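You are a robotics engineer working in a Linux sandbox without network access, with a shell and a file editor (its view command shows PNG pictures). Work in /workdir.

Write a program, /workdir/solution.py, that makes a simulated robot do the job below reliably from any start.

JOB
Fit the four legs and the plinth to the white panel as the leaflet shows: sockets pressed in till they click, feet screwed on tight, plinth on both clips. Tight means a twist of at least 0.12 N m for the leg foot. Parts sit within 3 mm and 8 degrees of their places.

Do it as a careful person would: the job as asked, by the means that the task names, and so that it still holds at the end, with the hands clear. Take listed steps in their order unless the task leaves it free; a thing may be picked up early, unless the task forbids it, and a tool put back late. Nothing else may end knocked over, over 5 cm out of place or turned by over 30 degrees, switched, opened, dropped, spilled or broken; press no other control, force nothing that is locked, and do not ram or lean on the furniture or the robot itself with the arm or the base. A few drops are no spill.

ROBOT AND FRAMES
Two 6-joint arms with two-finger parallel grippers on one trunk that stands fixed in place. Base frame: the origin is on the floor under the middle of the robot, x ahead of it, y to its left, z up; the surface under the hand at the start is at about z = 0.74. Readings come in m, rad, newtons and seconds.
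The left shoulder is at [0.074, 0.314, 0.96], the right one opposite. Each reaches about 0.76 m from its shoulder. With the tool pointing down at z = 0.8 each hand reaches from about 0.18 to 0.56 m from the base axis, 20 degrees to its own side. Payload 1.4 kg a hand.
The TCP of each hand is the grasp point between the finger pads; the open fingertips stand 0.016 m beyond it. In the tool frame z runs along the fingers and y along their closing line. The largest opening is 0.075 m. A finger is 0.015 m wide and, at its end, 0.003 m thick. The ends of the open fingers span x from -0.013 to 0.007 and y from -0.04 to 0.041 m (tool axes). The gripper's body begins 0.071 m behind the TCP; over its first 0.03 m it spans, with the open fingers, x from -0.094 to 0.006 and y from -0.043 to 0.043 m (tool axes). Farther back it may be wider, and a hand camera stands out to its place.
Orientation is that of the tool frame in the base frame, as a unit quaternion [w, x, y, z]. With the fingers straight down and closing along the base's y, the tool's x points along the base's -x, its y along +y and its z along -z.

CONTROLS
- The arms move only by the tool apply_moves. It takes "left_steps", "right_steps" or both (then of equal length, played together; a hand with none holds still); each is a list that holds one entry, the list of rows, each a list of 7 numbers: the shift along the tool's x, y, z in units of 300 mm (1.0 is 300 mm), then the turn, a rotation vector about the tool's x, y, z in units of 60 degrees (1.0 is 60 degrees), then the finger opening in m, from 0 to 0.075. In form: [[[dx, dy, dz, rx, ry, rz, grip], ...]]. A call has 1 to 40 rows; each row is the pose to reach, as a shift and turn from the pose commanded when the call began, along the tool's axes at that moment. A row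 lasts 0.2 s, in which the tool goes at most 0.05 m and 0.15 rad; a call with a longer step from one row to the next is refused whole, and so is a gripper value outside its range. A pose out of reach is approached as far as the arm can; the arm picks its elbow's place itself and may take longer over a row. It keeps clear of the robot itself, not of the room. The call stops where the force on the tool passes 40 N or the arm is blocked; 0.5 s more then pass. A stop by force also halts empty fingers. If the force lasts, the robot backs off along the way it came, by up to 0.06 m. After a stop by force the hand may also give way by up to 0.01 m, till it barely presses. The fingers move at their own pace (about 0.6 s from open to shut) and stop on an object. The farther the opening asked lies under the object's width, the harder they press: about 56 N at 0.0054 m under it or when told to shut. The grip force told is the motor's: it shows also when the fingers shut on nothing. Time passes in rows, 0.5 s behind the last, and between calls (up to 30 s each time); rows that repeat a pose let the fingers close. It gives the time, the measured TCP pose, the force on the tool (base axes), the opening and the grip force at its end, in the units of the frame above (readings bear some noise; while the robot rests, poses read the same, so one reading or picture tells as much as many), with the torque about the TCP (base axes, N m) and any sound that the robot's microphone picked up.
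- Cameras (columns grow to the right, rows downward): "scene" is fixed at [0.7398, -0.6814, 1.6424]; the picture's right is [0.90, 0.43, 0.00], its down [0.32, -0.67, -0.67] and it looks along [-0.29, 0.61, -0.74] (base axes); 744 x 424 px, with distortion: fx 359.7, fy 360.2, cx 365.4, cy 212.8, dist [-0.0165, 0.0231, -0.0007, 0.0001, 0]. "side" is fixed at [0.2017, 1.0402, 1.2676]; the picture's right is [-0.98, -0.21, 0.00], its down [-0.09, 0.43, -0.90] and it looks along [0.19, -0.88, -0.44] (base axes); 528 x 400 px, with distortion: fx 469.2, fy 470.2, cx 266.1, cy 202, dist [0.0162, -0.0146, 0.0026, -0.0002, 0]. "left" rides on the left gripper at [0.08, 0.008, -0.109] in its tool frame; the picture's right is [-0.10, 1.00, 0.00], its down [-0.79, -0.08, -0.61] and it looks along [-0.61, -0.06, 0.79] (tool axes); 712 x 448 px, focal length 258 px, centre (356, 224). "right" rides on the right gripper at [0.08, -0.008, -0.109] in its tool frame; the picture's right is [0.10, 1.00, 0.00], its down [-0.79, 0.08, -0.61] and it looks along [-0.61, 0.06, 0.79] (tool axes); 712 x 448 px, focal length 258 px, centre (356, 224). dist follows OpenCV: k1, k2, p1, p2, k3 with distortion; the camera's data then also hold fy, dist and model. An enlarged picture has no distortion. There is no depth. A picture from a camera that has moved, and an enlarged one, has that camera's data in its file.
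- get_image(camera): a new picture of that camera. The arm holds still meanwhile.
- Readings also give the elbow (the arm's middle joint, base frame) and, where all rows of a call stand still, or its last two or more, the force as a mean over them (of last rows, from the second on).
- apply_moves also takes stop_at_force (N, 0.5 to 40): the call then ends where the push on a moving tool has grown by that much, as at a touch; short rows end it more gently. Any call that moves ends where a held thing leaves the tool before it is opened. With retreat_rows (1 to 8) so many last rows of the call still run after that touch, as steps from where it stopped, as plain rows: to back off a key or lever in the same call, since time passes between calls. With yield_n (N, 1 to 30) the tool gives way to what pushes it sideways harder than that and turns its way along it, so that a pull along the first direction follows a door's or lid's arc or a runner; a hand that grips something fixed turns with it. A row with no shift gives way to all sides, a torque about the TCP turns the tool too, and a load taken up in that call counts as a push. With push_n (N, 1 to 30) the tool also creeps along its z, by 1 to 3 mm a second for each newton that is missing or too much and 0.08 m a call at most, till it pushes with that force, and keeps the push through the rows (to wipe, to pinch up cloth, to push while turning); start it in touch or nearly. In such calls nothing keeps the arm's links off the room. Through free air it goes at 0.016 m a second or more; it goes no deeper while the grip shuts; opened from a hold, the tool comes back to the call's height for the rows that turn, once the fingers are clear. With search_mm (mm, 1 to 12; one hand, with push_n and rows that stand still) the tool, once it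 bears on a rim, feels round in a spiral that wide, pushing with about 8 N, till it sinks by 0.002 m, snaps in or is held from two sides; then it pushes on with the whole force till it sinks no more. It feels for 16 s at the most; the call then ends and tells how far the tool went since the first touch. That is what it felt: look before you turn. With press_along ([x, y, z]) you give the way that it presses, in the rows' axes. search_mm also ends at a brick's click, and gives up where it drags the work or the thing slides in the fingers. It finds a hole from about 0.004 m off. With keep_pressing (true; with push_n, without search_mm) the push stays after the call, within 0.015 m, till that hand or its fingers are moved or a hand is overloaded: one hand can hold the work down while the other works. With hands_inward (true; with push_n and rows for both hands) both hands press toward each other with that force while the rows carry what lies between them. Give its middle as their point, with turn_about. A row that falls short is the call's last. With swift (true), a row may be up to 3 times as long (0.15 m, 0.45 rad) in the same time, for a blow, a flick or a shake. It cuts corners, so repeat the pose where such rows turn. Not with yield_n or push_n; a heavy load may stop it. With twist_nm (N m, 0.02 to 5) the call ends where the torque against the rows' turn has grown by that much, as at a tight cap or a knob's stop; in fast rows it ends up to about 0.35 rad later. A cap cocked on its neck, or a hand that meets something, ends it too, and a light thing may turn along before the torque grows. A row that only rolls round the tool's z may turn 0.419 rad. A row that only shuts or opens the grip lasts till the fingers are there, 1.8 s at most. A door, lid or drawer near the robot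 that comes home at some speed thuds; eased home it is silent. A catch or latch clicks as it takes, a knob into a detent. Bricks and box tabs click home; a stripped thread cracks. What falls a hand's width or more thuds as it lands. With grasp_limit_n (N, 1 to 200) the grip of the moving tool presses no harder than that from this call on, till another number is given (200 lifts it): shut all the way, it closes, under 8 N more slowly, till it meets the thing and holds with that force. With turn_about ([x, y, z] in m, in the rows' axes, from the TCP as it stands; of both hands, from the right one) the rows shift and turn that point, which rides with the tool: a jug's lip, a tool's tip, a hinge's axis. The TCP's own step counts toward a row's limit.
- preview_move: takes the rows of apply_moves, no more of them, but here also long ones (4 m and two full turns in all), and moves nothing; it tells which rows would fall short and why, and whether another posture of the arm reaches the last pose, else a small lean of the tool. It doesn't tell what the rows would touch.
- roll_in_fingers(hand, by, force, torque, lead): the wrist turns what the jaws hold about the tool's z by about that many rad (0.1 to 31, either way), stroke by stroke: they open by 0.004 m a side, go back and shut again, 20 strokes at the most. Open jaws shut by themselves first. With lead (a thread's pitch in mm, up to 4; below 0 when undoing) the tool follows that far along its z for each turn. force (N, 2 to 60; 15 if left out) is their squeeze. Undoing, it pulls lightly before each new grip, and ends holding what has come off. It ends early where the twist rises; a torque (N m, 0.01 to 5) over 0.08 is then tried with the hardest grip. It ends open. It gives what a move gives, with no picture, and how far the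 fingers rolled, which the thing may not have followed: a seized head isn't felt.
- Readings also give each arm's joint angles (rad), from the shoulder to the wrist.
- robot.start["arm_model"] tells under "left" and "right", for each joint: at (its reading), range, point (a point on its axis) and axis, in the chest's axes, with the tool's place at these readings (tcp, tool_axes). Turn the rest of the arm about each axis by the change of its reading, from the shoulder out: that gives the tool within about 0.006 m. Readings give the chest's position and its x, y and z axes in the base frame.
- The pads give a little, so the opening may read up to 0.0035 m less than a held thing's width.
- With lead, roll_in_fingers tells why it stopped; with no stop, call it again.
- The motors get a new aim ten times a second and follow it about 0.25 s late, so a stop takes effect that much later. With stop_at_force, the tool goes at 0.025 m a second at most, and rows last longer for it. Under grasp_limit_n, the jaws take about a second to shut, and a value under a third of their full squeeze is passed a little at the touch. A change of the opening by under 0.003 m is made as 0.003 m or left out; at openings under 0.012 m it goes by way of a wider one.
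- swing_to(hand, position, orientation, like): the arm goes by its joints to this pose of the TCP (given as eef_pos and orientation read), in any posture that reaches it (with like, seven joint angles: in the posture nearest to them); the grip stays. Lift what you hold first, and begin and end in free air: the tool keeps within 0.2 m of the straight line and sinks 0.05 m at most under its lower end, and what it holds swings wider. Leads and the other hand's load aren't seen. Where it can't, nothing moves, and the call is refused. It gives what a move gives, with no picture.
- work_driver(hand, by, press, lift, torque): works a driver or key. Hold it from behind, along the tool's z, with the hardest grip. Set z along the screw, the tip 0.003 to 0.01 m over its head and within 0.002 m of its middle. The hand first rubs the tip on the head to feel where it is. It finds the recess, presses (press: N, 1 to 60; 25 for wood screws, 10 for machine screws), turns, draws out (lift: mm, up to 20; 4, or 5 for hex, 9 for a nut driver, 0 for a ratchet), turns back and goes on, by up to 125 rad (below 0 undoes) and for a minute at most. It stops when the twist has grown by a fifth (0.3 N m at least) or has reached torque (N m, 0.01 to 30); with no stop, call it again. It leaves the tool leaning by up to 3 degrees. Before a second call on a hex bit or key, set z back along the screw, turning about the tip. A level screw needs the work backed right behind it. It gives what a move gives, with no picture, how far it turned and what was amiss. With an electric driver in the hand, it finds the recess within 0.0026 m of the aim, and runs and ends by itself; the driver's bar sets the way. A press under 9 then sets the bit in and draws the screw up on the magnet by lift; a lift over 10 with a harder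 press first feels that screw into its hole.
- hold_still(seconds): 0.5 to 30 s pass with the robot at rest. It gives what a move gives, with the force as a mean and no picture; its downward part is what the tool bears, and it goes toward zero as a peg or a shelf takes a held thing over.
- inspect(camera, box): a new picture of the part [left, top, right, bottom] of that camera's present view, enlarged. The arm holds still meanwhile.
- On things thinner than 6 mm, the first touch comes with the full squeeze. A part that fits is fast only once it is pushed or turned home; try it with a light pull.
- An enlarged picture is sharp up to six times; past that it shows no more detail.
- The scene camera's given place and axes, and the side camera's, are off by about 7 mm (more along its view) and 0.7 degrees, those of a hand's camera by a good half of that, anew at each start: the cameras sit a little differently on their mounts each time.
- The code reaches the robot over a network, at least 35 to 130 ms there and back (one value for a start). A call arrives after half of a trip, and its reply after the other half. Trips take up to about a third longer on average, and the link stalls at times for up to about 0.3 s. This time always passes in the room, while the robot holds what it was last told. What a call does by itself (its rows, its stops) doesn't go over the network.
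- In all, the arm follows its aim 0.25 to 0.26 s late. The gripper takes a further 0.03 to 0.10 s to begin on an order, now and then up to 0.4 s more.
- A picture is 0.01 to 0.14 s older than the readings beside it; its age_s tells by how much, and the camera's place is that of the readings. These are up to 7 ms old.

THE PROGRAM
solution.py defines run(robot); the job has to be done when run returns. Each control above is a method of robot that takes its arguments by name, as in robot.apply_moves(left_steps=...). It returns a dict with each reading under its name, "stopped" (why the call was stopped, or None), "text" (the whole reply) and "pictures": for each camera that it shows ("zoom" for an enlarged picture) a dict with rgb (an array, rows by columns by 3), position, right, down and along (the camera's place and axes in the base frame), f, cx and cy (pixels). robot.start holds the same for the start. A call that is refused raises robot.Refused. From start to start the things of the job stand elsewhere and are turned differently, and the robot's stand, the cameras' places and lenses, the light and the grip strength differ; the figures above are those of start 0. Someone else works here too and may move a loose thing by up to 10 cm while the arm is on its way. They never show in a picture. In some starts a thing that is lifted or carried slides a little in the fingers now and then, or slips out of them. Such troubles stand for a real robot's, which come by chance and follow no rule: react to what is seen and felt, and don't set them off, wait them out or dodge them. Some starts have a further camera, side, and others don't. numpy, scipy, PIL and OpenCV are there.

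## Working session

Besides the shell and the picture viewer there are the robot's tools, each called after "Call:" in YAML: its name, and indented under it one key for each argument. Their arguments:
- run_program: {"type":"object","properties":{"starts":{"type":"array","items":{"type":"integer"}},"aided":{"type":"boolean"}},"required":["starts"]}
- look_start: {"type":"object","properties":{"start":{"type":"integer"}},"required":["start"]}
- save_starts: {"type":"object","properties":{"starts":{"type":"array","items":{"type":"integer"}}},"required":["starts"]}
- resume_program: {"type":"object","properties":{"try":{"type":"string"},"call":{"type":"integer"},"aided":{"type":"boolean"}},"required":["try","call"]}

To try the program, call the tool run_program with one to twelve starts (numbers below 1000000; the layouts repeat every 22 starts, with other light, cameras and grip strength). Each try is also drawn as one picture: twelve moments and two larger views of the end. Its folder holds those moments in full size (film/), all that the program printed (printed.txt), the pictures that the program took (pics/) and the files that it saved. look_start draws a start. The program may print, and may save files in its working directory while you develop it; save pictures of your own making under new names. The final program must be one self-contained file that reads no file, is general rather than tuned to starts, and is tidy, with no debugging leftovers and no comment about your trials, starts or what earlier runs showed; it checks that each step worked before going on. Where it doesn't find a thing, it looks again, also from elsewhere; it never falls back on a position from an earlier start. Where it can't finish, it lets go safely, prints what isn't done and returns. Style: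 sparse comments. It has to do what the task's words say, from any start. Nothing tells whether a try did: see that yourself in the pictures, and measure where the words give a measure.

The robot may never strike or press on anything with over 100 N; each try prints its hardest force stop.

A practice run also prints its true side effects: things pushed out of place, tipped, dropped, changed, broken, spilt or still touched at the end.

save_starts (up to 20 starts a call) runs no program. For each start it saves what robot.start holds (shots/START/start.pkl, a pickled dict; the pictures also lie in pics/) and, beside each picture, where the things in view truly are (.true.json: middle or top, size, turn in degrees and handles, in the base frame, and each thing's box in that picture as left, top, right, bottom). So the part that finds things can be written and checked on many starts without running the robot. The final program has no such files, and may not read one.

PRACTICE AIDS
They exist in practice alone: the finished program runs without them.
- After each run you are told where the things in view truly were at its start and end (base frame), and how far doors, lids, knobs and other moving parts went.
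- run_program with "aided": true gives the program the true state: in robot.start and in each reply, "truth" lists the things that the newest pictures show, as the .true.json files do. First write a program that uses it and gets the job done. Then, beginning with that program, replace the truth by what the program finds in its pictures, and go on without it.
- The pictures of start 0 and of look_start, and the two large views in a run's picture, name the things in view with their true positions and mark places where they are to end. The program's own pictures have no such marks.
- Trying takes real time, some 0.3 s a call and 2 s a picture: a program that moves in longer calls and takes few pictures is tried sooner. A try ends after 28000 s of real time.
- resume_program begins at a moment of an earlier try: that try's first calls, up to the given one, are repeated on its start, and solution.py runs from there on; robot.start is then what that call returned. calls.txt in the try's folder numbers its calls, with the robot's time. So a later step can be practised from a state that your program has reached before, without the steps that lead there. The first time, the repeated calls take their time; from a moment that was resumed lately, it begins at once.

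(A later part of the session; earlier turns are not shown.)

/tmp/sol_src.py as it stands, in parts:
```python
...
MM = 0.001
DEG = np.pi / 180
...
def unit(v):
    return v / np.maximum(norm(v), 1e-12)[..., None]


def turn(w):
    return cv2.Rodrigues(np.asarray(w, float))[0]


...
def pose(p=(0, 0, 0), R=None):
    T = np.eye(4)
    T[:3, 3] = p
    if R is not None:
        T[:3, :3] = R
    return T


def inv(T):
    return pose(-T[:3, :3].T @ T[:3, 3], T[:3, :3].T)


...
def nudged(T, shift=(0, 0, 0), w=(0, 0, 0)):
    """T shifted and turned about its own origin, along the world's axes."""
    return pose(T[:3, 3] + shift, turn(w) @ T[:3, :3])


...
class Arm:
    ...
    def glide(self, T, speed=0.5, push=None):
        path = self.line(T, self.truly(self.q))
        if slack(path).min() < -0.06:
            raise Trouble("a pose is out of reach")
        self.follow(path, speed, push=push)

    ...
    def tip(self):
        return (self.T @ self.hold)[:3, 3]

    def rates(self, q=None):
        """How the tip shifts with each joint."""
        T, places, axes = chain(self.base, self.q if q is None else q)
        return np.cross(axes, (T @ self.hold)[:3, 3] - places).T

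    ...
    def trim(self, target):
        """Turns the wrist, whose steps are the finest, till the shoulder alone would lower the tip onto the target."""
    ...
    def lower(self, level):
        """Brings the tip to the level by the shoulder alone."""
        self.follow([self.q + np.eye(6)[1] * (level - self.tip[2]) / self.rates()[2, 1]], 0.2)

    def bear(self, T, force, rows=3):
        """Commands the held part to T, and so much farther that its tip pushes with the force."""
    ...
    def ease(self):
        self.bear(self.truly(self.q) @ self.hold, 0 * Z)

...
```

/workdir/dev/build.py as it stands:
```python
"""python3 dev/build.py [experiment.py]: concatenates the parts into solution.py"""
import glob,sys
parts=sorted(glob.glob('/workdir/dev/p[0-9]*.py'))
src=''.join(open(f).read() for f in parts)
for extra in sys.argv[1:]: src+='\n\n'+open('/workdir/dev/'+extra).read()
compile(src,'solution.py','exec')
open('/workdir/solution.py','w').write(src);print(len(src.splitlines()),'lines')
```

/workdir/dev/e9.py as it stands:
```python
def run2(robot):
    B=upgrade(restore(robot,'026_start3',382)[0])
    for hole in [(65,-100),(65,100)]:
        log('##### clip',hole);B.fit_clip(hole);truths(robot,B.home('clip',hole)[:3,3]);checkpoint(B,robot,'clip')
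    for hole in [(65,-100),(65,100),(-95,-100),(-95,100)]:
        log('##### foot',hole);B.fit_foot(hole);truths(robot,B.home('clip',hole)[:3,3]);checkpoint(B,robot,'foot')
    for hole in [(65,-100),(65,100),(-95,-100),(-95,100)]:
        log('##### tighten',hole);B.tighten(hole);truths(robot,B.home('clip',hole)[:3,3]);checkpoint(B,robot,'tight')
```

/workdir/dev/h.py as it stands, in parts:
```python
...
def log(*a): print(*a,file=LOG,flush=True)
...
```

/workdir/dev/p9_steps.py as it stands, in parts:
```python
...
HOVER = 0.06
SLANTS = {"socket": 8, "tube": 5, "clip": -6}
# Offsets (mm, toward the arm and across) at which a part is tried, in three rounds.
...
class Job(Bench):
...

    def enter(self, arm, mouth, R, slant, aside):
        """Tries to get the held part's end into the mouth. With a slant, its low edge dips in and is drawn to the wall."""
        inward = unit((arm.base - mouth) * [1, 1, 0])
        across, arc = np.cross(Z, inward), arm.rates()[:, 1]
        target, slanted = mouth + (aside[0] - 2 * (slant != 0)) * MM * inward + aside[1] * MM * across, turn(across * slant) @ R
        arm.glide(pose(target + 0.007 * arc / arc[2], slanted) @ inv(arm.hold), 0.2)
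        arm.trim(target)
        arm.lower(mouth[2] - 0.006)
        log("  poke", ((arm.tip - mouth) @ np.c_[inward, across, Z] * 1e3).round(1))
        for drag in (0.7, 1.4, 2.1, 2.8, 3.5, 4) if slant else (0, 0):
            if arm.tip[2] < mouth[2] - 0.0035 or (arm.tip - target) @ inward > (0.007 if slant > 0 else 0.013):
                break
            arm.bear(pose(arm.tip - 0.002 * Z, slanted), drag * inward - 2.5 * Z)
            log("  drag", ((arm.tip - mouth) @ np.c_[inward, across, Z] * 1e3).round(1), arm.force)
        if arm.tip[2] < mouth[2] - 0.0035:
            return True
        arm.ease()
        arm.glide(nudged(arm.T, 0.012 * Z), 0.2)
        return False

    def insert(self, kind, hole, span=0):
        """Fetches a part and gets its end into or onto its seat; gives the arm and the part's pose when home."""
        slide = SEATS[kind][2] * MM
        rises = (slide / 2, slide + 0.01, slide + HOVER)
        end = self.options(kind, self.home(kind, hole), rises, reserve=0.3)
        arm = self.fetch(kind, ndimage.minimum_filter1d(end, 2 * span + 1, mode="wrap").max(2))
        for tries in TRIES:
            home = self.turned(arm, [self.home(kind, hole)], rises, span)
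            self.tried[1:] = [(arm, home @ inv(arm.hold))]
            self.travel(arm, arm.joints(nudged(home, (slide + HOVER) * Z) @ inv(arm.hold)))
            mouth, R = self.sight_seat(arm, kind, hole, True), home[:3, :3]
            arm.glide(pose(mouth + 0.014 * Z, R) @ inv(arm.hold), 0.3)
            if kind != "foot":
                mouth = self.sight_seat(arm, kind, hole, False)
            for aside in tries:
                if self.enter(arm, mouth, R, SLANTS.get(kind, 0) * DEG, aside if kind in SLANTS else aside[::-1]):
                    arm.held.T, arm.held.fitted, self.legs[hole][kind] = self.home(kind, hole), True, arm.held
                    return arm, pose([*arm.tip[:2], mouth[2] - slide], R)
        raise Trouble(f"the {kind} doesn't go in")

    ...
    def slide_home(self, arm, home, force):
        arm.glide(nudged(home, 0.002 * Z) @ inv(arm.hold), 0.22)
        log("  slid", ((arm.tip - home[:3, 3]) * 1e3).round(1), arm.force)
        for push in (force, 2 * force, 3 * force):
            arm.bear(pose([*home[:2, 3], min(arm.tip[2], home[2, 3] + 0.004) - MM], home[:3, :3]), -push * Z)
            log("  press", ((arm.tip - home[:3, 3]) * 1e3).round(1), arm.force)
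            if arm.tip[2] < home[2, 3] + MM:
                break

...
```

Call:
resume_program:
  try: "033_start3"
  call: 415
  aided: true

```text
start 3: the program ran to its end; ended at 674 s after 96 calls; force stops 0; side effects: lg clip1 is still touched; picture: runs/035_start3/film.png
truly, at the start (base frame, m): leg tube middle [0.367, 0.498, 0.803], turned 76.0 degrees; leg tube middle [0.538, 0.553, 0.803], turned -91.0 degrees; leg tube middle [0.558, 0.332, 0.803], turned 159.0 degrees; leg tube middle [0.435, 0.505, 0.803], turned -42.0 degrees; plinth clip middle [0.622, 0.422, 0.748], turned 1.0 degrees; plinth clip middle [0.537, 0.405, 0.748], turned -128.0 degrees; plinth board middle [0.495, -0.309, 0.82], turned 175.0 degrees; leg socket middle [0.293, 0.571, 0.76], turned 16.0 degrees; leg socket middle [0.299, 0.324, 0.761], turned 38.0 degrees; leg socket middle [0.444, 0.414, 0.767], turned -90.0 degrees; leg socket middle [0.3, 0.408, 0.761], turned 172.0 degrees; leg foot middle [0.338, -0.126, 0.762], turned -115.0 degrees; leg foot middle [0.547, -0.414, 0.762], turned -106.0 degrees; leg foot middle [0.337, -0.213, 0.762], turned -71.0 degrees; leg foot middle [0.636, -0.115, 0.762], turned -154.0 degrees; end unit floor middle [0.46, 0.1, 0.749], turned -90.0 degrees
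truly, at the end (base frame, m): leg tube middle [0.525, 0.199, 0.825], turned 37.0 degrees; leg tube middle [0.365, 0.199, 0.825], turned -142.0 degrees; leg tube middle [0.364, 0.0, 0.825], turned 119.0 degrees; leg tube middle [0.524, -0.001, 0.825], turned -109.0 degrees; plinth clip middle [0.622, 0.422, 0.748], turned 1.0 degrees; plinth clip middle [0.525, -0.003, 0.902], turned -90.0 degrees; plinth board middle [0.495, -0.309, 0.82], turned 175.0 degrees; leg socket middle [0.525, -0.001, 0.768], turned -66.0 degrees; leg socket middle [0.365, 0.0, 0.768], turned -63.0 degrees; leg socket middle [0.525, 0.199, 0.767], turned -119.0 degrees; leg socket middle [0.365, 0.2, 0.767], turned 151.0 degrees; leg foot middle [0.338, -0.126, 0.762], turned -115.0 degrees; leg foot middle [0.547, -0.414, 0.762], turned -106.0 degrees; leg foot middle [0.337, -0.213, 0.762], turned -71.0 degrees; leg foot middle [0.636, -0.115, 0.762], turned -154.0 degrees; end unit floor middle [0.46, 0.099, 0.749], turned -90.0 degrees
```

```bash
cd /workdir/runs/035_start3; grep -v '^trim' log.txt | sed 's/| leg socket.*//' | cut -c1-150 | head -90
```

```text
seat tube 0.81 101 [ 0.7 -0.2  0.3 -3.7  3.6 -0. ]
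  poke [-4.3 -0.8 -0.1]
  drag [-2.6 -3.2 -1. ] [5.7 4.9 6. ]
  drag [-2.4 -4.4 -1.8] [6.9 4.2 7.8]
  drag [ 1.5 -5.1 -2.2] [-8.1 -6.3  3.9]
  drag [ 4.7 -4.9 -1.3] [3.2 1.7 4.8]
  drag [ 8.2 -5.  -2.1] [-0.9 -1.9  5. ]
  drag [13.5 -3.9 -5.5] [8.9 5.4 5.1]
===== (0, 0) True
   T  leg tube [0.521, -0.003, 0.826] y-104 t5 | plinth clip [0.524, -0.005, 0.891] y-90 t8 
deeper [ -1.7409  -0.3547 -18.7302]
   T  leg tube [0.525, -0.001, 0.825] y-104 t0 | plinth clip [0.531, -0.001, 0.876] y-90 t2 
seat tube 0.84 103 [-0.5 -0.3  0.1  2.3  0.8  0. ]
  poke [-2.6  0.9  1.1]
  drag [-1.7 -0.1  0.3] [6.9 3.7 5. ]
  drag [-2.3 -3.3 -1.1] [7.8 5.6 7.4]
  drag [ 0.7 -5.9 -2.1] [-6.5 -4.6  4. ]
  drag [ 4.5 -6.9 -2.2] [7.  4.  8.3]
  drag [10.1 -5.7 -6.1] [10.1  5.9  8.5]
===== (0, 2) True
   T  leg tube [0.521, -0.002, 0.826] y-104 t4 | plinth clip [0.525, -0.003, 0.89] y-90 t8 
deeper [  0.0847  -1.1673 -18.3184]
   T  leg tube [0.525, -0.001, 0.825] y-104 t0 | plinth clip [0.533, -0.002, 0.877] y-90 t1 
seat tube 0.83 107 [-0.5 -0.2  0.2  6.3 -7.7 -0. ]
  poke [-2.4 -2.3 -0. ]
  drag [ 0.2 -0.9 -0.7] [11.6  7.3  5.1]
  drag [ 1.3 -1.5 -2.3] [-6.7 -3.4  4.1]
  drag [ 1.8 -1.4 -2.3] [5.9 4.3 7.7]
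  drag [ 5.  -2.8 -2.3] [-2.7 -1.   6.4]
  drag [ 7.2 -3.3 -2.3] [6.4 4.9 8.4]
  drag [ 9.4 -3.1 -2.7] [3.  1.6 6.1]
===== (0, -2) False
   T  leg tube [0.525, -0.001, 0.825] y-104 t0 | plinth clip [0.526, -0.004, 0.905] y-90 t7 
seat tube 0.85 105 [ 0.1 -0.5 -0.  -1.2 -1.3 -0. ]
  poke [-1.6 -1.1 -1.5]
  drag [ 1.8 -3.6 -2. ] [ 2.3 -0.1  3.6]
  drag [ 5.7 -3.9 -2.4] [5.1 3.2 5.6]
  drag [10.  -4.1 -5.7] [5.  2.3 2.4]
===== (1.5, 0) True
   T  leg tube [0.521, -0.003, 0.826] y-105 t5 | plinth clip [0.525, -0.005, 0.89] y-90 t7 
deeper [ -0.9554   0.3586 -15.285 ]
   T  leg tube [0.525, -0.001, 0.825] y-106 t0 | plinth clip [0.531, -0.001, 0.88] y-90 t1 
seat tube 0.81 100 [ 0.5  0.3  0.2 -3.5  2.3 -0. ]
  poke [-4.9 -0.9 -1. ]
  drag [-3.9 -1.8 -0.9] [7.4 5.2 5.1]
  drag [-2.3 -3.6 -2.7] [-8.  -4.1  2.3]
  drag [-0.1 -5.5 -2.8] [-3.5 -3.9  4.4]
  drag [ 1.7 -5.8 -1.9] [9.2 6.2 8.8]
  drag [ 5.4 -6.1 -2.5] [ 0.7 -0.9  5.7]
  drag [12.8 -5.4 -5.1] [10.8  5.6  4.2]
===== (-2, 0) True
   T  leg tube [0.52, -0.003, 0.826] y-106 t5 | plinth clip [0.523, -0.005, 0.891] y-90 t8 
deeper [  0.0523  -0.8595 -14.9824]
   T  leg tube [0.525, -0.001, 0.825] y-107 t1 | plinth clip [0.533, -0.002, 0.88] y-90 t1 
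seat tube 0.85 111 [-0.9 -0.   0.3  4.2 -1.6  0. ]
  poke [-3.5 -0.5 -1.2]
  drag [-2.5 -3.  -1.7] [6.4 4.9 7.3]
  drag [-1.5 -4.5 -2.4] [4.8 2.  6.5]
  drag [ 0.3 -4.9 -3.1] [ 1.2 -0.1  6.7]
  drag [ 2.8 -5.4 -2.8] [ 1.4 -0.5  6.4]
  drag [ 5.8 -6.2 -2.6] [9.  4.5 9.8]
  drag [ 7.7 -6.3 -2.8] [6.4 3.3 7.9]
===== (0, 0) False
   T  leg tube [0.524, -0.001, 0.825] y-109 t0 | plinth clip [0.525, -0.003, 0.902] y-90 t8 
```

```bash
cd /workdir/dev; python3 - <<'E'
f='/workdir/dev/p9_steps.py'
s=open(f).read()
a=s.index('    def enter(');b=s.index('    def insert(')
s=s[:a]+'''    def enter(self, arm, mouth, R, aside):
        """Tries to get the held part's end into or over the mouth. It is slanted so that its low edge dips, and drawn to the wall."""
        slant, play, depth = ENTRIES[arm.held.kind]
        inward = unit((arm.base - mouth) * [1, 1, 0])
        across, arc = np.cross(Z, inward), arm.rates()[:, 1]
        target = mouth + (aside[0] - 2 * (slant != 0)) * MM * inward + aside[1] * MM * across
        slanted = turn(across * slant * DEG) @ R
        arm.glide(pose(target + 0.007 * arc / arc[2], slanted) @ inv(arm.hold), 0.2)
        arm.trim(target)
        arm.lower(mouth[2] - 0.006)
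        log("  poke", ((arm.tip - mouth) @ np.c_[inward, across, Z] * 1e3).round(1))
        for drag in (0.7, 1.4, 2.1, 2.8, 3.5, 4, 4) if slant else (0, 0):
            gone = (arm.tip - target) @ inward
            if arm.tip[2] < mouth[2] - depth * MM or gone > 0.007 + 1.5 * play * MM:
                break
            at = target + max(gone, min(gone + 0.003, play * MM)) * inward
            arm.bear(pose([*at[:2], arm.tip[2] - 0.002], slanted), drag * inward - 2.5 * Z)
            log("  drag", ((arm.tip - mouth) @ np.c_[inward, across, Z] * 1e3).round(1), arm.force)
        if arm.tip[2] < mouth[2] - depth * MM:
            if arm.held.kind == "socket":
                return True
            for _ in range(3):
                at = arm.tip + (mouth - arm.tip) * (play > 0) / 2
                arm.bear(pose([*at[:2], arm.tip[2] - 0.004], R), -1.5 * Z)
                log("  sink", ((arm.tip - mouth) @ np.c_[inward, across, Z] * 1e3).round(1), arm.force)
                if arm.tip[2] < mouth[2] - 0.008:
                    return True
        arm.ease()
        arm.glide(nudged(arm.T, (mouth[2] + 0.01 - arm.tip[2]) * Z), 0.2)
        return False

'''+s[b:]
s=s.replace('SLANTS = {"socket": 8, "tube": 5, "clip": -6}','''# How a part enters: its slant in degrees, how far its seat gives way, and the depth that shows it is in (mm).
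ENTRIES = {"socket": (8, 0, 3.5), "tube": (5, 0, 3.5), "clip": (-6, 8, 4.2), "foot": (0, 0, 3.5)}''')
s=s.replace('self.enter(arm, mouth, R, SLANTS.get(kind, 0) * DEG, aside if kind in SLANTS else aside[::-1])','self.enter(arm, mouth, R, aside)')
s=s.replace('''        arm.glide(nudged(home, 0.002 * Z) @ inv(arm.hold), 0.22)
''','''        arm.glide(nudged(home, 0.002 * Z) @ inv(arm.hold), 0.22)
''')
s=s.replace('''                    return arm, pose([*arm.tip[:2], mouth[2] - slide], R)''','''                    return arm, pose([*(mouth if kind == "clip" else arm.tip)[:2], mouth[2] - slide], R)''')
open(f,'w').write(s)
E
cd ..; python3 dev/build.py h.py e9.py
```

```text
1890 lines
```

Call:
resume_program:
  try: "026_start3"
  call: 382
  aided: true

```text
start 3: the program ran to its end; ended at 587 s after 47 calls; force stops 0; side effects: none; picture: runs/036_start3/film.png
truly, at the start (base frame, m): leg tube middle [0.367, 0.498, 0.803], turned 76.0 degrees; leg tube middle [0.538, 0.553, 0.803], turned -91.0 degrees; leg tube middle [0.558, 0.332, 0.803], turned 159.0 degrees; leg tube middle [0.435, 0.505, 0.803], turned -42.0 degrees; plinth clip middle [0.622, 0.422, 0.748], turned 1.0 degrees; plinth clip middle [0.537, 0.405, 0.748], turned -128.0 degrees; plinth board middle [0.495, -0.309, 0.82], turned 175.0 degrees; leg socket middle [0.293, 0.571, 0.76], turned 16.0 degrees; leg socket middle [0.299, 0.324, 0.761], turned 38.0 degrees; leg socket middle [0.444, 0.414, 0.767], turned -90.0 degrees; leg socket middle [0.3, 0.408, 0.761], turned 172.0 degrees; leg foot middle [0.338, -0.126, 0.762], turned -115.0 degrees; leg foot middle [0.547, -0.414, 0.762], turned -106.0 degrees; leg foot middle [0.337, -0.213, 0.762], turned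 -71.0 degrees; leg foot middle [0.636, -0.115, 0.762], turned -154.0 degrees; end unit floor middle [0.46, 0.1, 0.749], turned -90.0 degrees
truly, at the end (base frame, m): leg tube middle [0.525, 0.2, 0.825], turned 37.0 degrees; leg tube middle [0.366, 0.199, 0.825], turned -142.0 degrees; leg tube middle [0.364, 0.0, 0.825], turned 119.0 degrees; leg tube middle [0.525, -0.001, 0.825], turned -96.0 degrees; plinth clip middle [0.622, 0.422, 0.748], turned 1.0 degrees; plinth clip middle [0.532, 0.0, 0.796], turned -87.0 degrees; plinth board middle [0.495, -0.309, 0.82], turned 175.0 degrees; leg socket middle [0.525, -0.001, 0.768], turned -65.0 degrees; leg socket middle [0.365, 0.0, 0.768], turned -63.0 degrees; leg socket middle [0.525, 0.199, 0.767], turned -119.0 degrees; leg socket middle [0.365, 0.2, 0.767], turned 151.0 degrees; leg foot middle [0.338, -0.126, 0.762], turned -115.0 degrees; leg foot middle [0.547, -0.414, 0.762], turned -106.0 degrees; leg foot middle [0.337, -0.213, 0.762], turned -71.0 degrees; leg foot middle [0.636, -0.115, 0.762], turned -154.0 degrees; end unit floor middle [0.46, 0.099, 0.749], turned -90.0 degrees
^^
  File "solution.py", line 1713, in fit_clip
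    arm, home = self.begin("clip", hole)
                ~~~~~~~~~~^^^^^^^^^^^^^^
  File "solution.py", line 1674, in begin
    return self.insert(kind, hole, span)
           ~~~~~~~~~~~^^^^^^^^^^^^^^^^^^
  File "solution.py", line 1645, in insert
    arm = self.fetch(kind, ndimage.minimum_filter1d(end, 2 * span + 1, mode="wrap").max(2))
  File "solution.py", line 1541, in fetch
    part, arm, tool, width, stop = self.plan(kind, end)
                                   ~~~~~~~~~^^^^^^^^^^^
  File "solution.py", line 1470, in plan
    raise Trouble(f"no {kind} can be brought to its place")
<run_path>.Trouble: no clip can be brought to its place

 -1.6 -1.8] [6.4 4.2 7.5]
  drag [14.1 -0.9 -5.8] [7.4 5.3 5.4]
  sink [  7.2  -1.  -19.5] [ 4.7  1.4 -0.5]
  slid [-0.5  0.7 12.1] [-2.4 -2.2  5.2]
  press [-0.8  0.5 11. ] [-5.7 -5.9  7. ]
  press [-1.   0.4 10.8] [0.5 1.2 9.5]
  press [-1.5  0.4 10.1] [-2.8 -2.1 10.7]
relook clip 0.66 63 [ 4.1 -1.2 -0.1  0.9  3.4 23.6]
   T  leg tube [0.525, -0.001, 0.825] y-96 t0 | plinth clip [0.532, 0.0, 0.796] y-87 t0 | leg socket [0.525, -0.001, 0.768] y-65 t0
== checkpoint 429 clip
##### clip (65, 100)
```

```bash
cd /workdir/runs/036_start3; grep -v '^trim\|^hold\|^relook' log.txt | sed 's/| leg socket[^|]*//' | cut -c1-170 | head -120
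```

```text
##### clip (65, -100)
plan clip value 1.59 left [0.5382 0.408  0.7463] lean 1 tilt 0 [0.3573 0.1017 0.758 ]
grasp miss [ 0.5  1.2  0.2  3.9  0.1 -0.6] width 0.0411 0.042
set down [-1.2162  3.7835 -0.2803]
plan clip value 2.75 right [0.3627 0.1056 0.7661] lean 0 tilt 35 None
grasp miss [ 1.7  0.9  2.1  2.1 -4.  -2.9] width 0.0407 0.042
seat tube 0.75 132 [ 3.6 -0.3 -1.1  7.2 -9.4  0. ]
seat tube 0.83 109 [-0.6 -0.3 -0.1  0.3 -1.9 -0. ]
  poke [-4.4 -0.9  0.3]
  drag [ 0.  -1.1 -0.5] [-6.6 -5.   0.4]
  drag [ 1.6 -0.2 -1.2] [-1.4  0.   5.2]
  drag [ 4.6 -2.3 -1. ] [6.8 4.1 7.1]
  drag [ 6.9 -2.  -1.6] [ 0.6 -0.3  5.1]
  drag [ 9.1 -2.2 -1.7] [3.  1.5 5.4]
  drag [10.8 -1.6 -1.8] [6.4 4.2 7.5]
  drag [14.1 -0.9 -5.8] [7.4 5.3 5.4]
  sink [  7.2  -1.  -19.5] [ 4.7  1.4 -0.5]
  slid [-0.5  0.7 12.1] [-2.4 -2.2  5.2]
  press [-0.8  0.5 11. ] [-5.7 -5.9  7. ]
  press [-1.   0.4 10.8] [0.5 1.2 9.5]
  press [-1.5  0.4 10.1] [-2.8 -2.1 10.7]
   T  leg tube [0.525, -0.001, 0.825] y-96 t0 | plinth clip [0.532, 0.0, 0.796] y-87 t0 
== checkpoint 429 clip
##### clip (65, 100)
```

```bash
cd /workdir; ls; ls dev; wc -l dev/p*.py dev/h.py; cat dev/build.py; cat dev/h.py
```

```text
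dev
pics
runs
shots
solution.py
start0
build.py
e1.py
e10.py
e11.py
e2.py
e3.py
e4.py
e5.py
e6.py
e7.py
e8.py
e9.py
h.py
lay.py
ld.py
lib0.py
mont.py
old
p1_math.py
p2_shapes.py
p3_vision.py
p4_arm.py
p5_room.py
p6_find.py
p7_grasp.py
p8_job.py
p9_steps.py
tools.py
x1.py
x10.py
x11.py
x12.py
x13.py
x14.py
x15.py
x16.py
x17.py
x18.py
x19.py
x2.py
x20.py
x21.py
x22.py
x23.py
x24.py
x25.py
x26.py
x27.py
x3.py
x4.py
x5.py
x6.py
x7.py
x8.py
x9.py
  171 dev/p1_math.py
  160 dev/p2_shapes.py
  174 dev/p3_vision.py
  273 dev/p4_arm.py
  102 dev/p5_room.py
  274 dev/p6_find.py
   69 dev/p7_grasp.py
  327 dev/p8_job.py
  271 dev/p9_steps.py
   57 dev/h.py
 1878 total
"""python3 dev/build.py [experiment.py]: concatenates the parts into solution.py"""
import glob,sys
parts=sorted(glob.glob('/workdir/dev/p[0-9]*.py'))
src=''.join(open(f).read() for f in parts)
for extra in sys.argv[1:]: src+='\n\n'+open('/workdir/dev/'+extra).read()
compile(src,'solution.py','exec')
open('/workdir/solution.py','w').write(src);print(len(src.splitlines()),'lines')
import pickle,time,sys,traceback
np.set_printoptions(precision=4,suppress=True,linewidth=190)
LOG=open('log.txt','w')
def log(*a): print(*a,file=LOG,flush=True)
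KNOWN=('clock','left_','right_','chest','left joints','right joints')
class Logged:
    def __init__(s,r): s.r=r;s.start=r.start;s.Refused=r.Refused;s.n=0;s.truth=r.start.get('truth')
    def __getattr__(s,name):
        def f(**kw):
            s.n+=1
            try: rep=getattr(s.r,name)(**kw)
            except s.r.Refused as e: log('  #%d'%s.n,name,'REFUSED',e);raise
            if 'truth' in rep: s.truth=rep['truth']
            if 'clock' in rep:
                extra=[l for l in rep['text'].split('\n') if l and not l.startswith(KNOWN) and not l.startswith('truth')]
                opt={k:v for k,v in kw.items() if not k.endswith('_steps') and k not in('position','orientation')}
                if extra or opt: log('  #%d'%s.n,'t%.0f'%rep['clock'],name,opt or '',' | '.join(extra))
            return rep
        return f
class _P(pickle.Pickler):
    def persistent_id(s,o):
        if isinstance(o,Logged): return ('robot',)
        if isinstance(o,type) and globals().get(o.__name__) is o and o.__name__ in ('Arm','Bench','Job','Body','Round','Block','View','Part','Grasp'): return ('class',o.__name__)
        if o is UNSEEN: return ('class','UNSEEN')
class _U(pickle.Unpickler):
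    def persistent_load(s,i): return s.robot if i[0]=='robot' else globals()[i[1]]
def checkpoint(B,robot,tag='',extra=None):
    with open('state_%d.pkl'%robot.n,'wb') as f: _P(f).dump((B,extra))
    log('== checkpoint',robot.n,tag)
def restore(robot,run,n):
    with open('/workdir/runs/%s/state_%d.pkl'%(run,n),'rb') as f:
        u=_U(f);u.robot=robot;robot.n=n;return u.load()
def packed(v): return dict(rgb=v.rgb,f=v.f,cx=v.centre[0]+PIXEL_ORIGIN,cy=v.centre[1]+PIXEL_ORIGIN,T=v.T,hidden=[(b.T) for b in v.hidden],width=v.width)
_n=[0]
def show(view,bodies,others=(),tag='',extra=None):
    im=np.clip(255*(view.rgb[:,:,::-1]/255.)**(1/1.4),0,255).astype('uint8').copy()
    for b in bodies:
        for u in expected_edges(b,view,[o for o in list(bodies)+list(others) if o is not b],2*MM,False,b.kind=='clip')[1]: cv2.circle(im,tuple(np.round(u*16).astype(int)),10,(0,255,0),-1,cv2.LINE_AA,4)
    _n[0]+=1;cv2.imwrite('v%03d_%s.jpg'%(_n[0],tag),im)
    v=copy.copy(view);v.rgb=cv2.imencode('.png',view.rgb)[1]
    with open('v%03d_%s.pkl'%(_n[0],tag),'wb') as f: _P(f).dump((v,[(b.kind,b.T) for b in bodies],[(b.kind,b.T) for b in others],extra))
def run(robot):
  try: run2(Logged(robot))
  except Exception: print(traceback.format_exc()[-700:]);print(open('log.txt').read()[-500:])
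def upgrade(B):
    for k,v in dict(table=B.panel.T.copy(),surveys=1,tried=[],failed=[]).items(): B.__dict__.setdefault(k,v)
    for a in B.arms:
        for k,v in dict(hold=pose(),limit=200,span=0.,way_out=(),load=0.,borne=np.zeros(6),twist=0.).items(): a.__dict__.setdefault(k,v)
    for b in B.things: b.__dict__.setdefault('found',1.)
    return B
def truths(robot,at=None,tag='',names=None):
    if robot.truth is None: return
    robot.get_image(camera='scene')
    log('   T',tag,' | '.join('%s %s y%.0f t%.0f'%(t['name'],t['centre'],t['yaw'],t['tilt']) for t in robot.truth if (names and t['name'] in names) or at is not None and np.hypot(t['centre'][0]-at[0],t['centre'][1]-at[1])<0.03))
def load_view(path):
    with open(path,'rb') as f: v,b,o,extra=_U(f).load()
    v.rgb=cv2.imdecode(v.rgb,1);return v,[Body(*x) for x in b],[Body(*x) for x in o],extra
```

```bash
cd /workdir; cat dev/p8_job.py
```

```text
# ---------------------------------------------------------------- the table

PANEL_VIEWS = [(0, 18, 0.46), (45, 18, 0.4), (35, 40, 0.4), (0, 45, 0.47), (-35, 40, 0.4), (-50, 18, 0.4),
               (-80, 18, 0.36), (0, 10, 0.34), (80, 18, 0.36)]
TABLE_VIEWS = [(0.56, 0.1, 0), (0.34, 0.2, -20), (0.58, 0.28, 25), (0.3, 0.36, 0), (0.58, 0.42, -25),
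               (0.3, 0.54, 20), (0.5, 0.56, 25), (0.42, 0.64, -20)]
COUNTS = {"socket": 4, "tube": 4, "clip": 2, "foot": 4, "plinth": 1}
LYING = {"socket": 103, "tube": 90, "foot": 61}


class Bench:
    """What is known of the table, and the ways to move over it."""

    def __init__(self, robot):
        self.arms = [Arm(robot, "left"), Arm(robot, "right")]
        self.panel, self.table, self.things = None, None, []
        self.legs = {hole: {} for hole in HOLES}
        self.surveys, self.tried, self.failed = 0, [], []

    def other(self, arm):
        return self.arms[arm is self.arms[0]]

    def bodies(self, *but):
        return [body for body in self.things if body not in but]

    def near(self, body):
        return [other for other in self.bodies(body) if other.kind not in ("rest", "unseen")
                and norm(other.middle - body.middle) < other.radius + body.radius + 0.17]

    def fitted(self):
        return [body for body in self.things if body.fitted]

    def wanted(self, kind):
        return COUNTS[kind] - sum(body.kind == kind for body in self.fitted())

    def loose(self, kind):
        parts = [body for body in self.things if body.kind == kind and not body.fitted]
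        return sorted(parts, key=lambda part: -part.found)[:self.wanted(kind)]

    def around(self, arm, *but):
        other = self.other(arm)
        return self.bodies(arm.held, *but) + FIXTURES + as_obstacle(other, other.q, other.width)

    def travel(self, arm, q, grip=None):
        arm.follow(route(arm, q, self.around(arm)), 0.7 if arm.held else 1.0, grip)

    def park(self, arm):
        q = np.array([arm.sign * 0.75, -0.45, 0.25, -0.45, 0, 0])
        if abs(arm.q - q).max() > 0.1:
            self.travel(arm, q)

    # Looking.

    def view(self, arm, target, aside, tilt, distance, *bodies):
        """A picture of the target, enlarged round the bodies if some are given; None if the arm can't get there."""
        q = lookout(arm, target, aside, tilt, distance, self.around(arm))
        if q is None:
            return None
        self.travel(arm, q, WIDEST)
        return self.close_up(arm, *bodies) if bodies else arm.look()

    def close_up(self, arm, *bodies):
        points = np.vstack([apply(body.T, body.points) for body in bodies])
        return arm.look(np.vstack([points + 0.012 * way for way in (X, -X, Y, -Y)]))

    def calibrate(self, arm):
        """Learns the arm's reading errors from views of the bare panel; gives those views."""
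        views, movable, arm.sightings = [], self.panel is None, []
        for aside, tilt, distance in PANEL_VIEWS * 2:
            target = np.array([0.44, 0, PANEL_TOP]) if self.panel is None else self.panel.T[:3, 3]
            view = self.view(arm, target, aside, tilt, distance)
            if view is None:
                continue
            known = len(arm.sightings)
            if not (known and sight_panel(arm, view, self.panel.T, known < 4)
                    or sight_panel(arm, view, spot_panel(view), True)):
                continue
            if self.panel is None:
                found = view.T @ arm.sightings[0][2]
                self.panel = Body("panel", pose([*found[:2, 3], PANEL_TOP], turn(Z * turn_of(found)[2])))
            arm.calibrate(self.panel, movable)
            views.append(view)
            if len(views) == len(PANEL_VIEWS):
                break
        if len(views) < 5:
            raise Trouble("the panel is not to be seen")
        for view in views:
            T = arm.truly(view.q, view.way)
            view.T, view.hidden = T @ arm.true_mount(), arm.own_bodies(T)
        return views

    def look_round(self):
        """Views of the whole table from both hands, from other angles each time."""
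        views, swing = [], (1, -1, 0.3)[self.surveys % 3]
        for arm in self.arms:
            self.park(self.other(arm))
            if self.table is None:
                views += self.calibrate(arm)
            else:
                views += [self.view(arm, self.panel.T[:3, 3], aside, 18, 0.42) for aside in (-35, 35)]
            views += [self.view(arm, np.array([x, arm.sign * y, TABLE]), arm.sign * aside * swing, 10, 0.42)
                      for x, y, aside in TABLE_VIEWS]
        self.park(self.arms[1])
        self.surveys += 1
        if self.table is None:
            self.table = self.panel.T.copy()
        return [view for view in views if view]

    def shift_panel(self, T):
        """Takes note that the panel, with all that is fitted to it, lies at T."""
        change = pose([*T[:2, 3], PANEL_TOP], turn(Z * turn_of(T)[2])) @ inv(self.panel.T)
        for body in self.fitted() + [self.panel]:
            body.T = change @ body.T

    def find_panel(self, views):
        """Finds the panel again in views of it."""
        for view in [None] + views[:3]:
            seen = Body("panel", self.panel.T if view is None else spot_panel(view))
            for reaches in ((25, 18, 12, 8), (8, 5, 3, 2, 1.5)):
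                legs = [Body(part.kind, seen.T @ inv(self.panel.T) @ part.T) for part in self.fitted()]
                found, count, _ = refine(seen, views, [20, 20, 1, 0.3, 0.3, 5], legs, reaches, 1.0, 7 * MM)
            log("panel", "%.2f" % found, count, (gap(self.panel.T, seen.T) * 1e3).round(1))
            if found > 0.5 and count > 60:
                return self.shift_panel(seen.T)
        raise Trouble("the panel is not to be seen")

    def on_table(self, body):
        x, y, z = apply(inv(self.table), body.middle)
        return -0.22 < x < 0.4 and abs(y) < 0.65

    def take_stock(self):
        """Finds all that stands on the table, and strikes off fitted parts that are no longer in their places."""
        self.things = self.bodies(UNSEEN) + [UNSEEN]
        views = []
        for _ in range(2):
            views += self.look_round()
            survey = Survey(views)
            if self.surveys > 1:
                self.find_panel([views[i] for i in survey.best_for(self.panel)])
            for leg in self.legs.values():
                for kind in ("socket", "tube", "foot"):
                    if kind in leg and np.subtract(*survey.overlap(leg[kind], [self.panel])) < 0:
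                        log("gone", kind)
                        self.strike(leg[kind])
            fixed, ground = self.fitted(), [self.panel]
            ground += [body for body in self.things if "block" in body.kind] or survey.blocks()
            plinth = survey.plinth(ground[:1] + fixed) if self.wanted("plinth") else None
            boards = [plinth] if plinth else []
            boards += [body for body in self.things if body.kind == "rest"] or [Body("rest", body.T) for body in boards]
            parts = [part for part in survey.parts(ground, fixed + boards[:bool(plinth)]) if self.on_table(part)]
            self.things = ground + fixed + boards + parts + [UNSEEN]
            log("stock", [(p.kind, round(float(p.found), 2), p.middle.round(3).tolist(), round(lean(p.T) / DEG)) for p in parts], plinth and plinth.middle)
            if all(len(self.loose(kind)) == self.wanted(kind) for kind in COUNTS):
                break
        self.things.remove(UNSEEN)

    def strike(self, part):
        """Takes note that a fitted part is gone, with all that it carried."""
        for leg in self.legs.values():
            if part in leg.values():
                for kind in {"socket": list(leg), "tube": ["tube", "clip", "foot"]}.get(part.kind, [part.kind]):
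                    self.things = self.bodies(leg.pop(kind, None))
        self.things = self.bodies(part)

    def relook(self, arm, part):
        """Fits the part to a close view of it from where the hand is."""
        seen, view = Body(part.kind, part.T), self.close_up(arm, part)
        other = self.other(arm)
        view.hidden += as_obstacle(other, other.q, other.width)
        spreads = [4, 4, 1.5, 0.5, 0.5, 2] if part.fitted else [4, 4, 2, 4, 4, 5]
        found, count, _ = refine(seen, [view], hinged(seen, pose(seen.middle), spreads), self.near(part), (7, 5, 3, 1.5, 1))
        log("relook", part.kind, "%.2f" % found, count, (gap(part.T, seen.T) * 1e3).round(1))
        show(view, [seen], self.near(part), "relook")
        if found < 0.4 or count < 25:
            raise Lost(f"the {part.kind} is not where it was")
        part.T = seen.T

    # Planning.

    def doubts(self, arm, tools):
        """What to take off the ratings of tool poses like those that have failed."""
        return 0.8 * sum((norm(tools[..., :3, 3] - T[:3, 3]) < 0.03) & ((tools[..., :3, :3] * T[:3, :3]).sum((-2, -1)) > 2.9)
                         for culprit, T in self.failed if culprit is arm)

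    def options(self, kind, T, rises, *but, reserve=0.0):
        """Ratings by arm, grasp and heading for a part at T."""
        tools, widths = grasps(kind)
        return np.array([ratings(arm, T @ tools, widths, self.bodies(*but) + FIXTURES, rises, reserve)
                         - self.doubts(arm, T @ tools) for arm in self.arms])

    def spots(self, part):
        """A few free places to set the part down: between the arms, and near to each."""
        local = square_grid(np.arange(-0.155, 0.16, 0.02), np.arange(-0.54, 0.55, 0.02)).reshape(-1, 3)
        need = 0.035 if lean(part.T) < 0.8 else part.radius + 0.01
        out = (abs(local[:, :2]) - [0.135, 0.15]).max(1)
        holes = norm(local[:, None, :2] - np.array(HOLES) * MM).min(1)
        points = apply(self.panel.T, local - np.outer(out > 0, Z) * (PANEL_TOP - TABLE))
        room = np.min([body.distance(points + 0.01 * Z) for body in self.bodies(part, self.panel)], 0)
        free = (abs(out) > need - 0.008) & (holes > 0.035) & (room > need + 0.012)
        free &= apply(inv(self.table), points)[:, 0] - need > -0.195
        points, cramped = points[free], np.maximum(0.1 - room[free], 0)
        reach = np.array([norm((points - arm.base)[:, :2]) for arm in self.arms])
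        chosen = []
        for cost, most in ((reach.max(0), 5), (abs(reach[0] - 0.37), 2), (abs(reach[1] - 0.37), 2)):
            cost = cost + 1.5 * cramped + 0.1 * norm(points - part.middle)
            for _ in range(most):
                apart = np.all([norm(points - spot) > 0.05 for spot in chosen + [Z * 9]], 0)
                if apart.any():
                    chosen.append(points[apart][cost[apart].argmin()])
        return chosen

    def stopovers(self, part):
        """Poses in which the part can be left to be gripped anew."""
        poses = [resting(part.kind, 0, heading * DEG) for heading in range(0, 360, 30 if part.kind == "clip" else 360)]
        if lean(part.T) > 0.8 and part.kind != "clip":
            poses += [resting(part.kind, LYING[part.kind] * DEG, heading * DEG) for heading in range(0, 360, 45)]
        return [nudged(T, spot) for spot in self.spots(part) for T in poses]

    def plan(self, kind, end):
        """The part to take, the arm, the grasp and its width, and where to set the part down first (None if nowhere)."""
        parts = self.loose(kind)
        if not parts:
            raise Lost(f"no {kind} is to be seen")
        starts = [self.options(kind, part.T, (0.035,), part) for part in parts]
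        best = (-np.inf,)

        def consider(part, start, target, value, stop):
            nonlocal best
            both = np.minimum(start.max(2), target) + 0.1 * (start.max(2) + target)
            side, k = np.unravel_index(both.argmax(), both.shape)
            if value(both.max()) > best[0]:
                best = value(both.max()), part, self.arms[side], k, start[side, k].argmax(), stop

        for part, start in zip(parts, starts):
            consider(part, start, end, lambda first: first, None)
        if best[0] < 2.3:
            part, start = max(zip(parts, starts), key=lambda pair: pair[1].max() - lean(pair[0].T))
            stops = self.stopovers(part)
            mids = np.array([self.options(kind, T, (0.035,), part).max(2) for T in stops])
            last = np.minimum(mids, end).max((1, 2))
            onward = np.maximum(last, [np.minimum(np.minimum(mids, mid).max((1, 2)), last).max() - 1 for mid in mids])
            for T, mid, rest in zip(stops, mids, onward):
                consider(part, start, mid, lambda first: min(first, 1.2 * rest) + 0.1 * first - 1.5, T)
        if not np.isfinite(best[0]):
            raise Trouble(f"no {kind} can be brought to its place")
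        _, part, arm, k, heading, stop = best
        log("plan", kind, "value %.2f" % best[0], arm.side, part.middle, "lean %.0f" % (lean(part.T) / DEG), "tilt %.0f" % (np.arccos(-grasps(kind)[0][k, 0, 2, 2]) / DEG), None if stop is None else stop[:3, 3])
        return part, arm, grasps(kind)[0][k, heading], grasps(kind)[1][k], stop

    def turned(self, arm, poses, rises, span=0):
        """That one of the poses of the held part which suits the arm best, turned about its axis if it is round."""
        headings = range(0, 360, 360 if arm.held.kind in ("clip", "plinth") else 10)
        poses = np.array([[T @ pose(R=turn(Z * heading * DEG)) for heading in headings] for T in poses])
        rating = ratings(arm, poses @ inv(arm.hold), arm.span, self.bodies(arm.held) + FIXTURES, rises)
        rating = ndimage.minimum_filter1d(rating, 2 * span + 1, mode="wrap")
        if rating.size > 1 and not np.isfinite(rating.max()):
            raise Trouble(f"the {arm.held.kind} can't be brought there as it is held")
        return poses[np.unravel_index(rating.argmax(), rating.shape)]

    # Taking and setting down.

    def take(self, arm, part, tool, width, approach=APPROACH, limit=FULL_GRIP):
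        """Takes hold of the part with the tool at this pose in the part's frame."""
        self.tried = [(arm, part.T @ tool)]
        self.travel(arm, arm.joints(backed(part.T @ tool, *approach[1])), width + AJAR)
        self.relook(arm, part)
        arm.span, arm.way_out = width, approach
        arm.glide(backed(part.T @ tool, *approach[0]), 0.5)
        arm.glide(part.T @ tool, 0.25)
        miss = gap(part.T @ tool, arm.T)
        arm.work_fingers(0.0, limit)
        log("grasp miss", (miss * 1e3).round(1), "width", arm.width, width)
        if not -0.005 < arm.width - width < 0.003:
            raise Lost(f"the fingers missed the {part.kind}")
        arm.held, arm.hold = part, inv(tool)

    def check_hold(self, arm, view):
        """Measures how the part lies in the fingers; a large slide is believed only if the picture plainly shows it."""
        part, fits = arm.held, [(35, arm.T @ arm.hold)]
        if arm.width < arm.span - 0.012:
            arm.held = None
            raise Slipped(f"the {part.kind} slipped out of the fingers")
        for spreads, reaches, odds in (([2, 1, 2, 0.7, 0.7, 2], (4, 2), 1.25), ([8, 2, 8, 2, 12, 3], (12, 8, 5, 3, 2), 1)):
            part.T = arm.T @ arm.hold
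            found, count, _ = refine(part, [view], hinged(part, arm.T, spreads), self.near(part),
                                     reaches + (1, 0.6, 0.5), step=1.5 * MM, vague=True)
            fits.append((odds * found * count, part.T))
            log("hold", "%.2f" % found, count, (gap(arm.hold, inv(arm.T) @ part.T) * 1e3).round(1))
        part.T = max(fits, key=lambda fit: fit[0])[1]
        arm.hold = inv(arm.T) @ part.T
        show(view, [part], self.near(part), "hold", (arm.T, fits[0][1]))

    def let_go(self, arm):
        """Opens the fingers and draws the hand back the way it came."""
        if arm.held and not arm.held.fitted:
            arm.held.T = arm.T @ arm.hold
        arm.held, arm.load = None, 0.0
        arm.work_fingers(min(max(arm.span, arm.width - 0.01) + AJAR, WIDEST))
        T, stations, arm.way_out = arm.T, arm.way_out, ()
        for station, speed in zip(stations, (0.3, 0.5)):
            if slack(arm.joints(backed(T, *station))) > -0.05:
                arm.glide(backed(T, *station), speed)

    def set_down(self, arm, *poses):
        part, T = arm.held, self.turned(arm, poses, (0.035,))
        self.travel(arm, arm.joints(nudged(T, 0.035 * Z) @ inv(arm.hold)))
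        self.check_hold(arm, self.close_up(arm, Body(part.kind, arm.T @ arm.hold)))
        arm.glide(nudged(T, 0.006 * Z) @ inv(arm.hold), 0.3)
        arm.lower(T[2, 3] - 0.003)
        log("set down", (arm.tip - T[:3, 3]) * 1e3)
        self.let_go(arm)

    def fetch(self, kind, end):
        """Gets a part of this kind into a hand that can bring it to its place, by way of stopovers if need be."""
        for _ in range(5):
            part, arm, tool, width, stop = self.plan(kind, end)
            self.park(self.other(arm))
            self.take(arm, part, tool, width)
            arm.glide(nudged(arm.T, 0.035 * Z), 0.2)
            self.check_hold(arm, self.close_up(arm, Body(kind, arm.T @ arm.hold)))
            if stop is None:
                return arm
            self.set_down(arm, stop)
            self.relook(arm, part)
        raise Trouble(f"the {kind} can't be gripped as it has to be")
```

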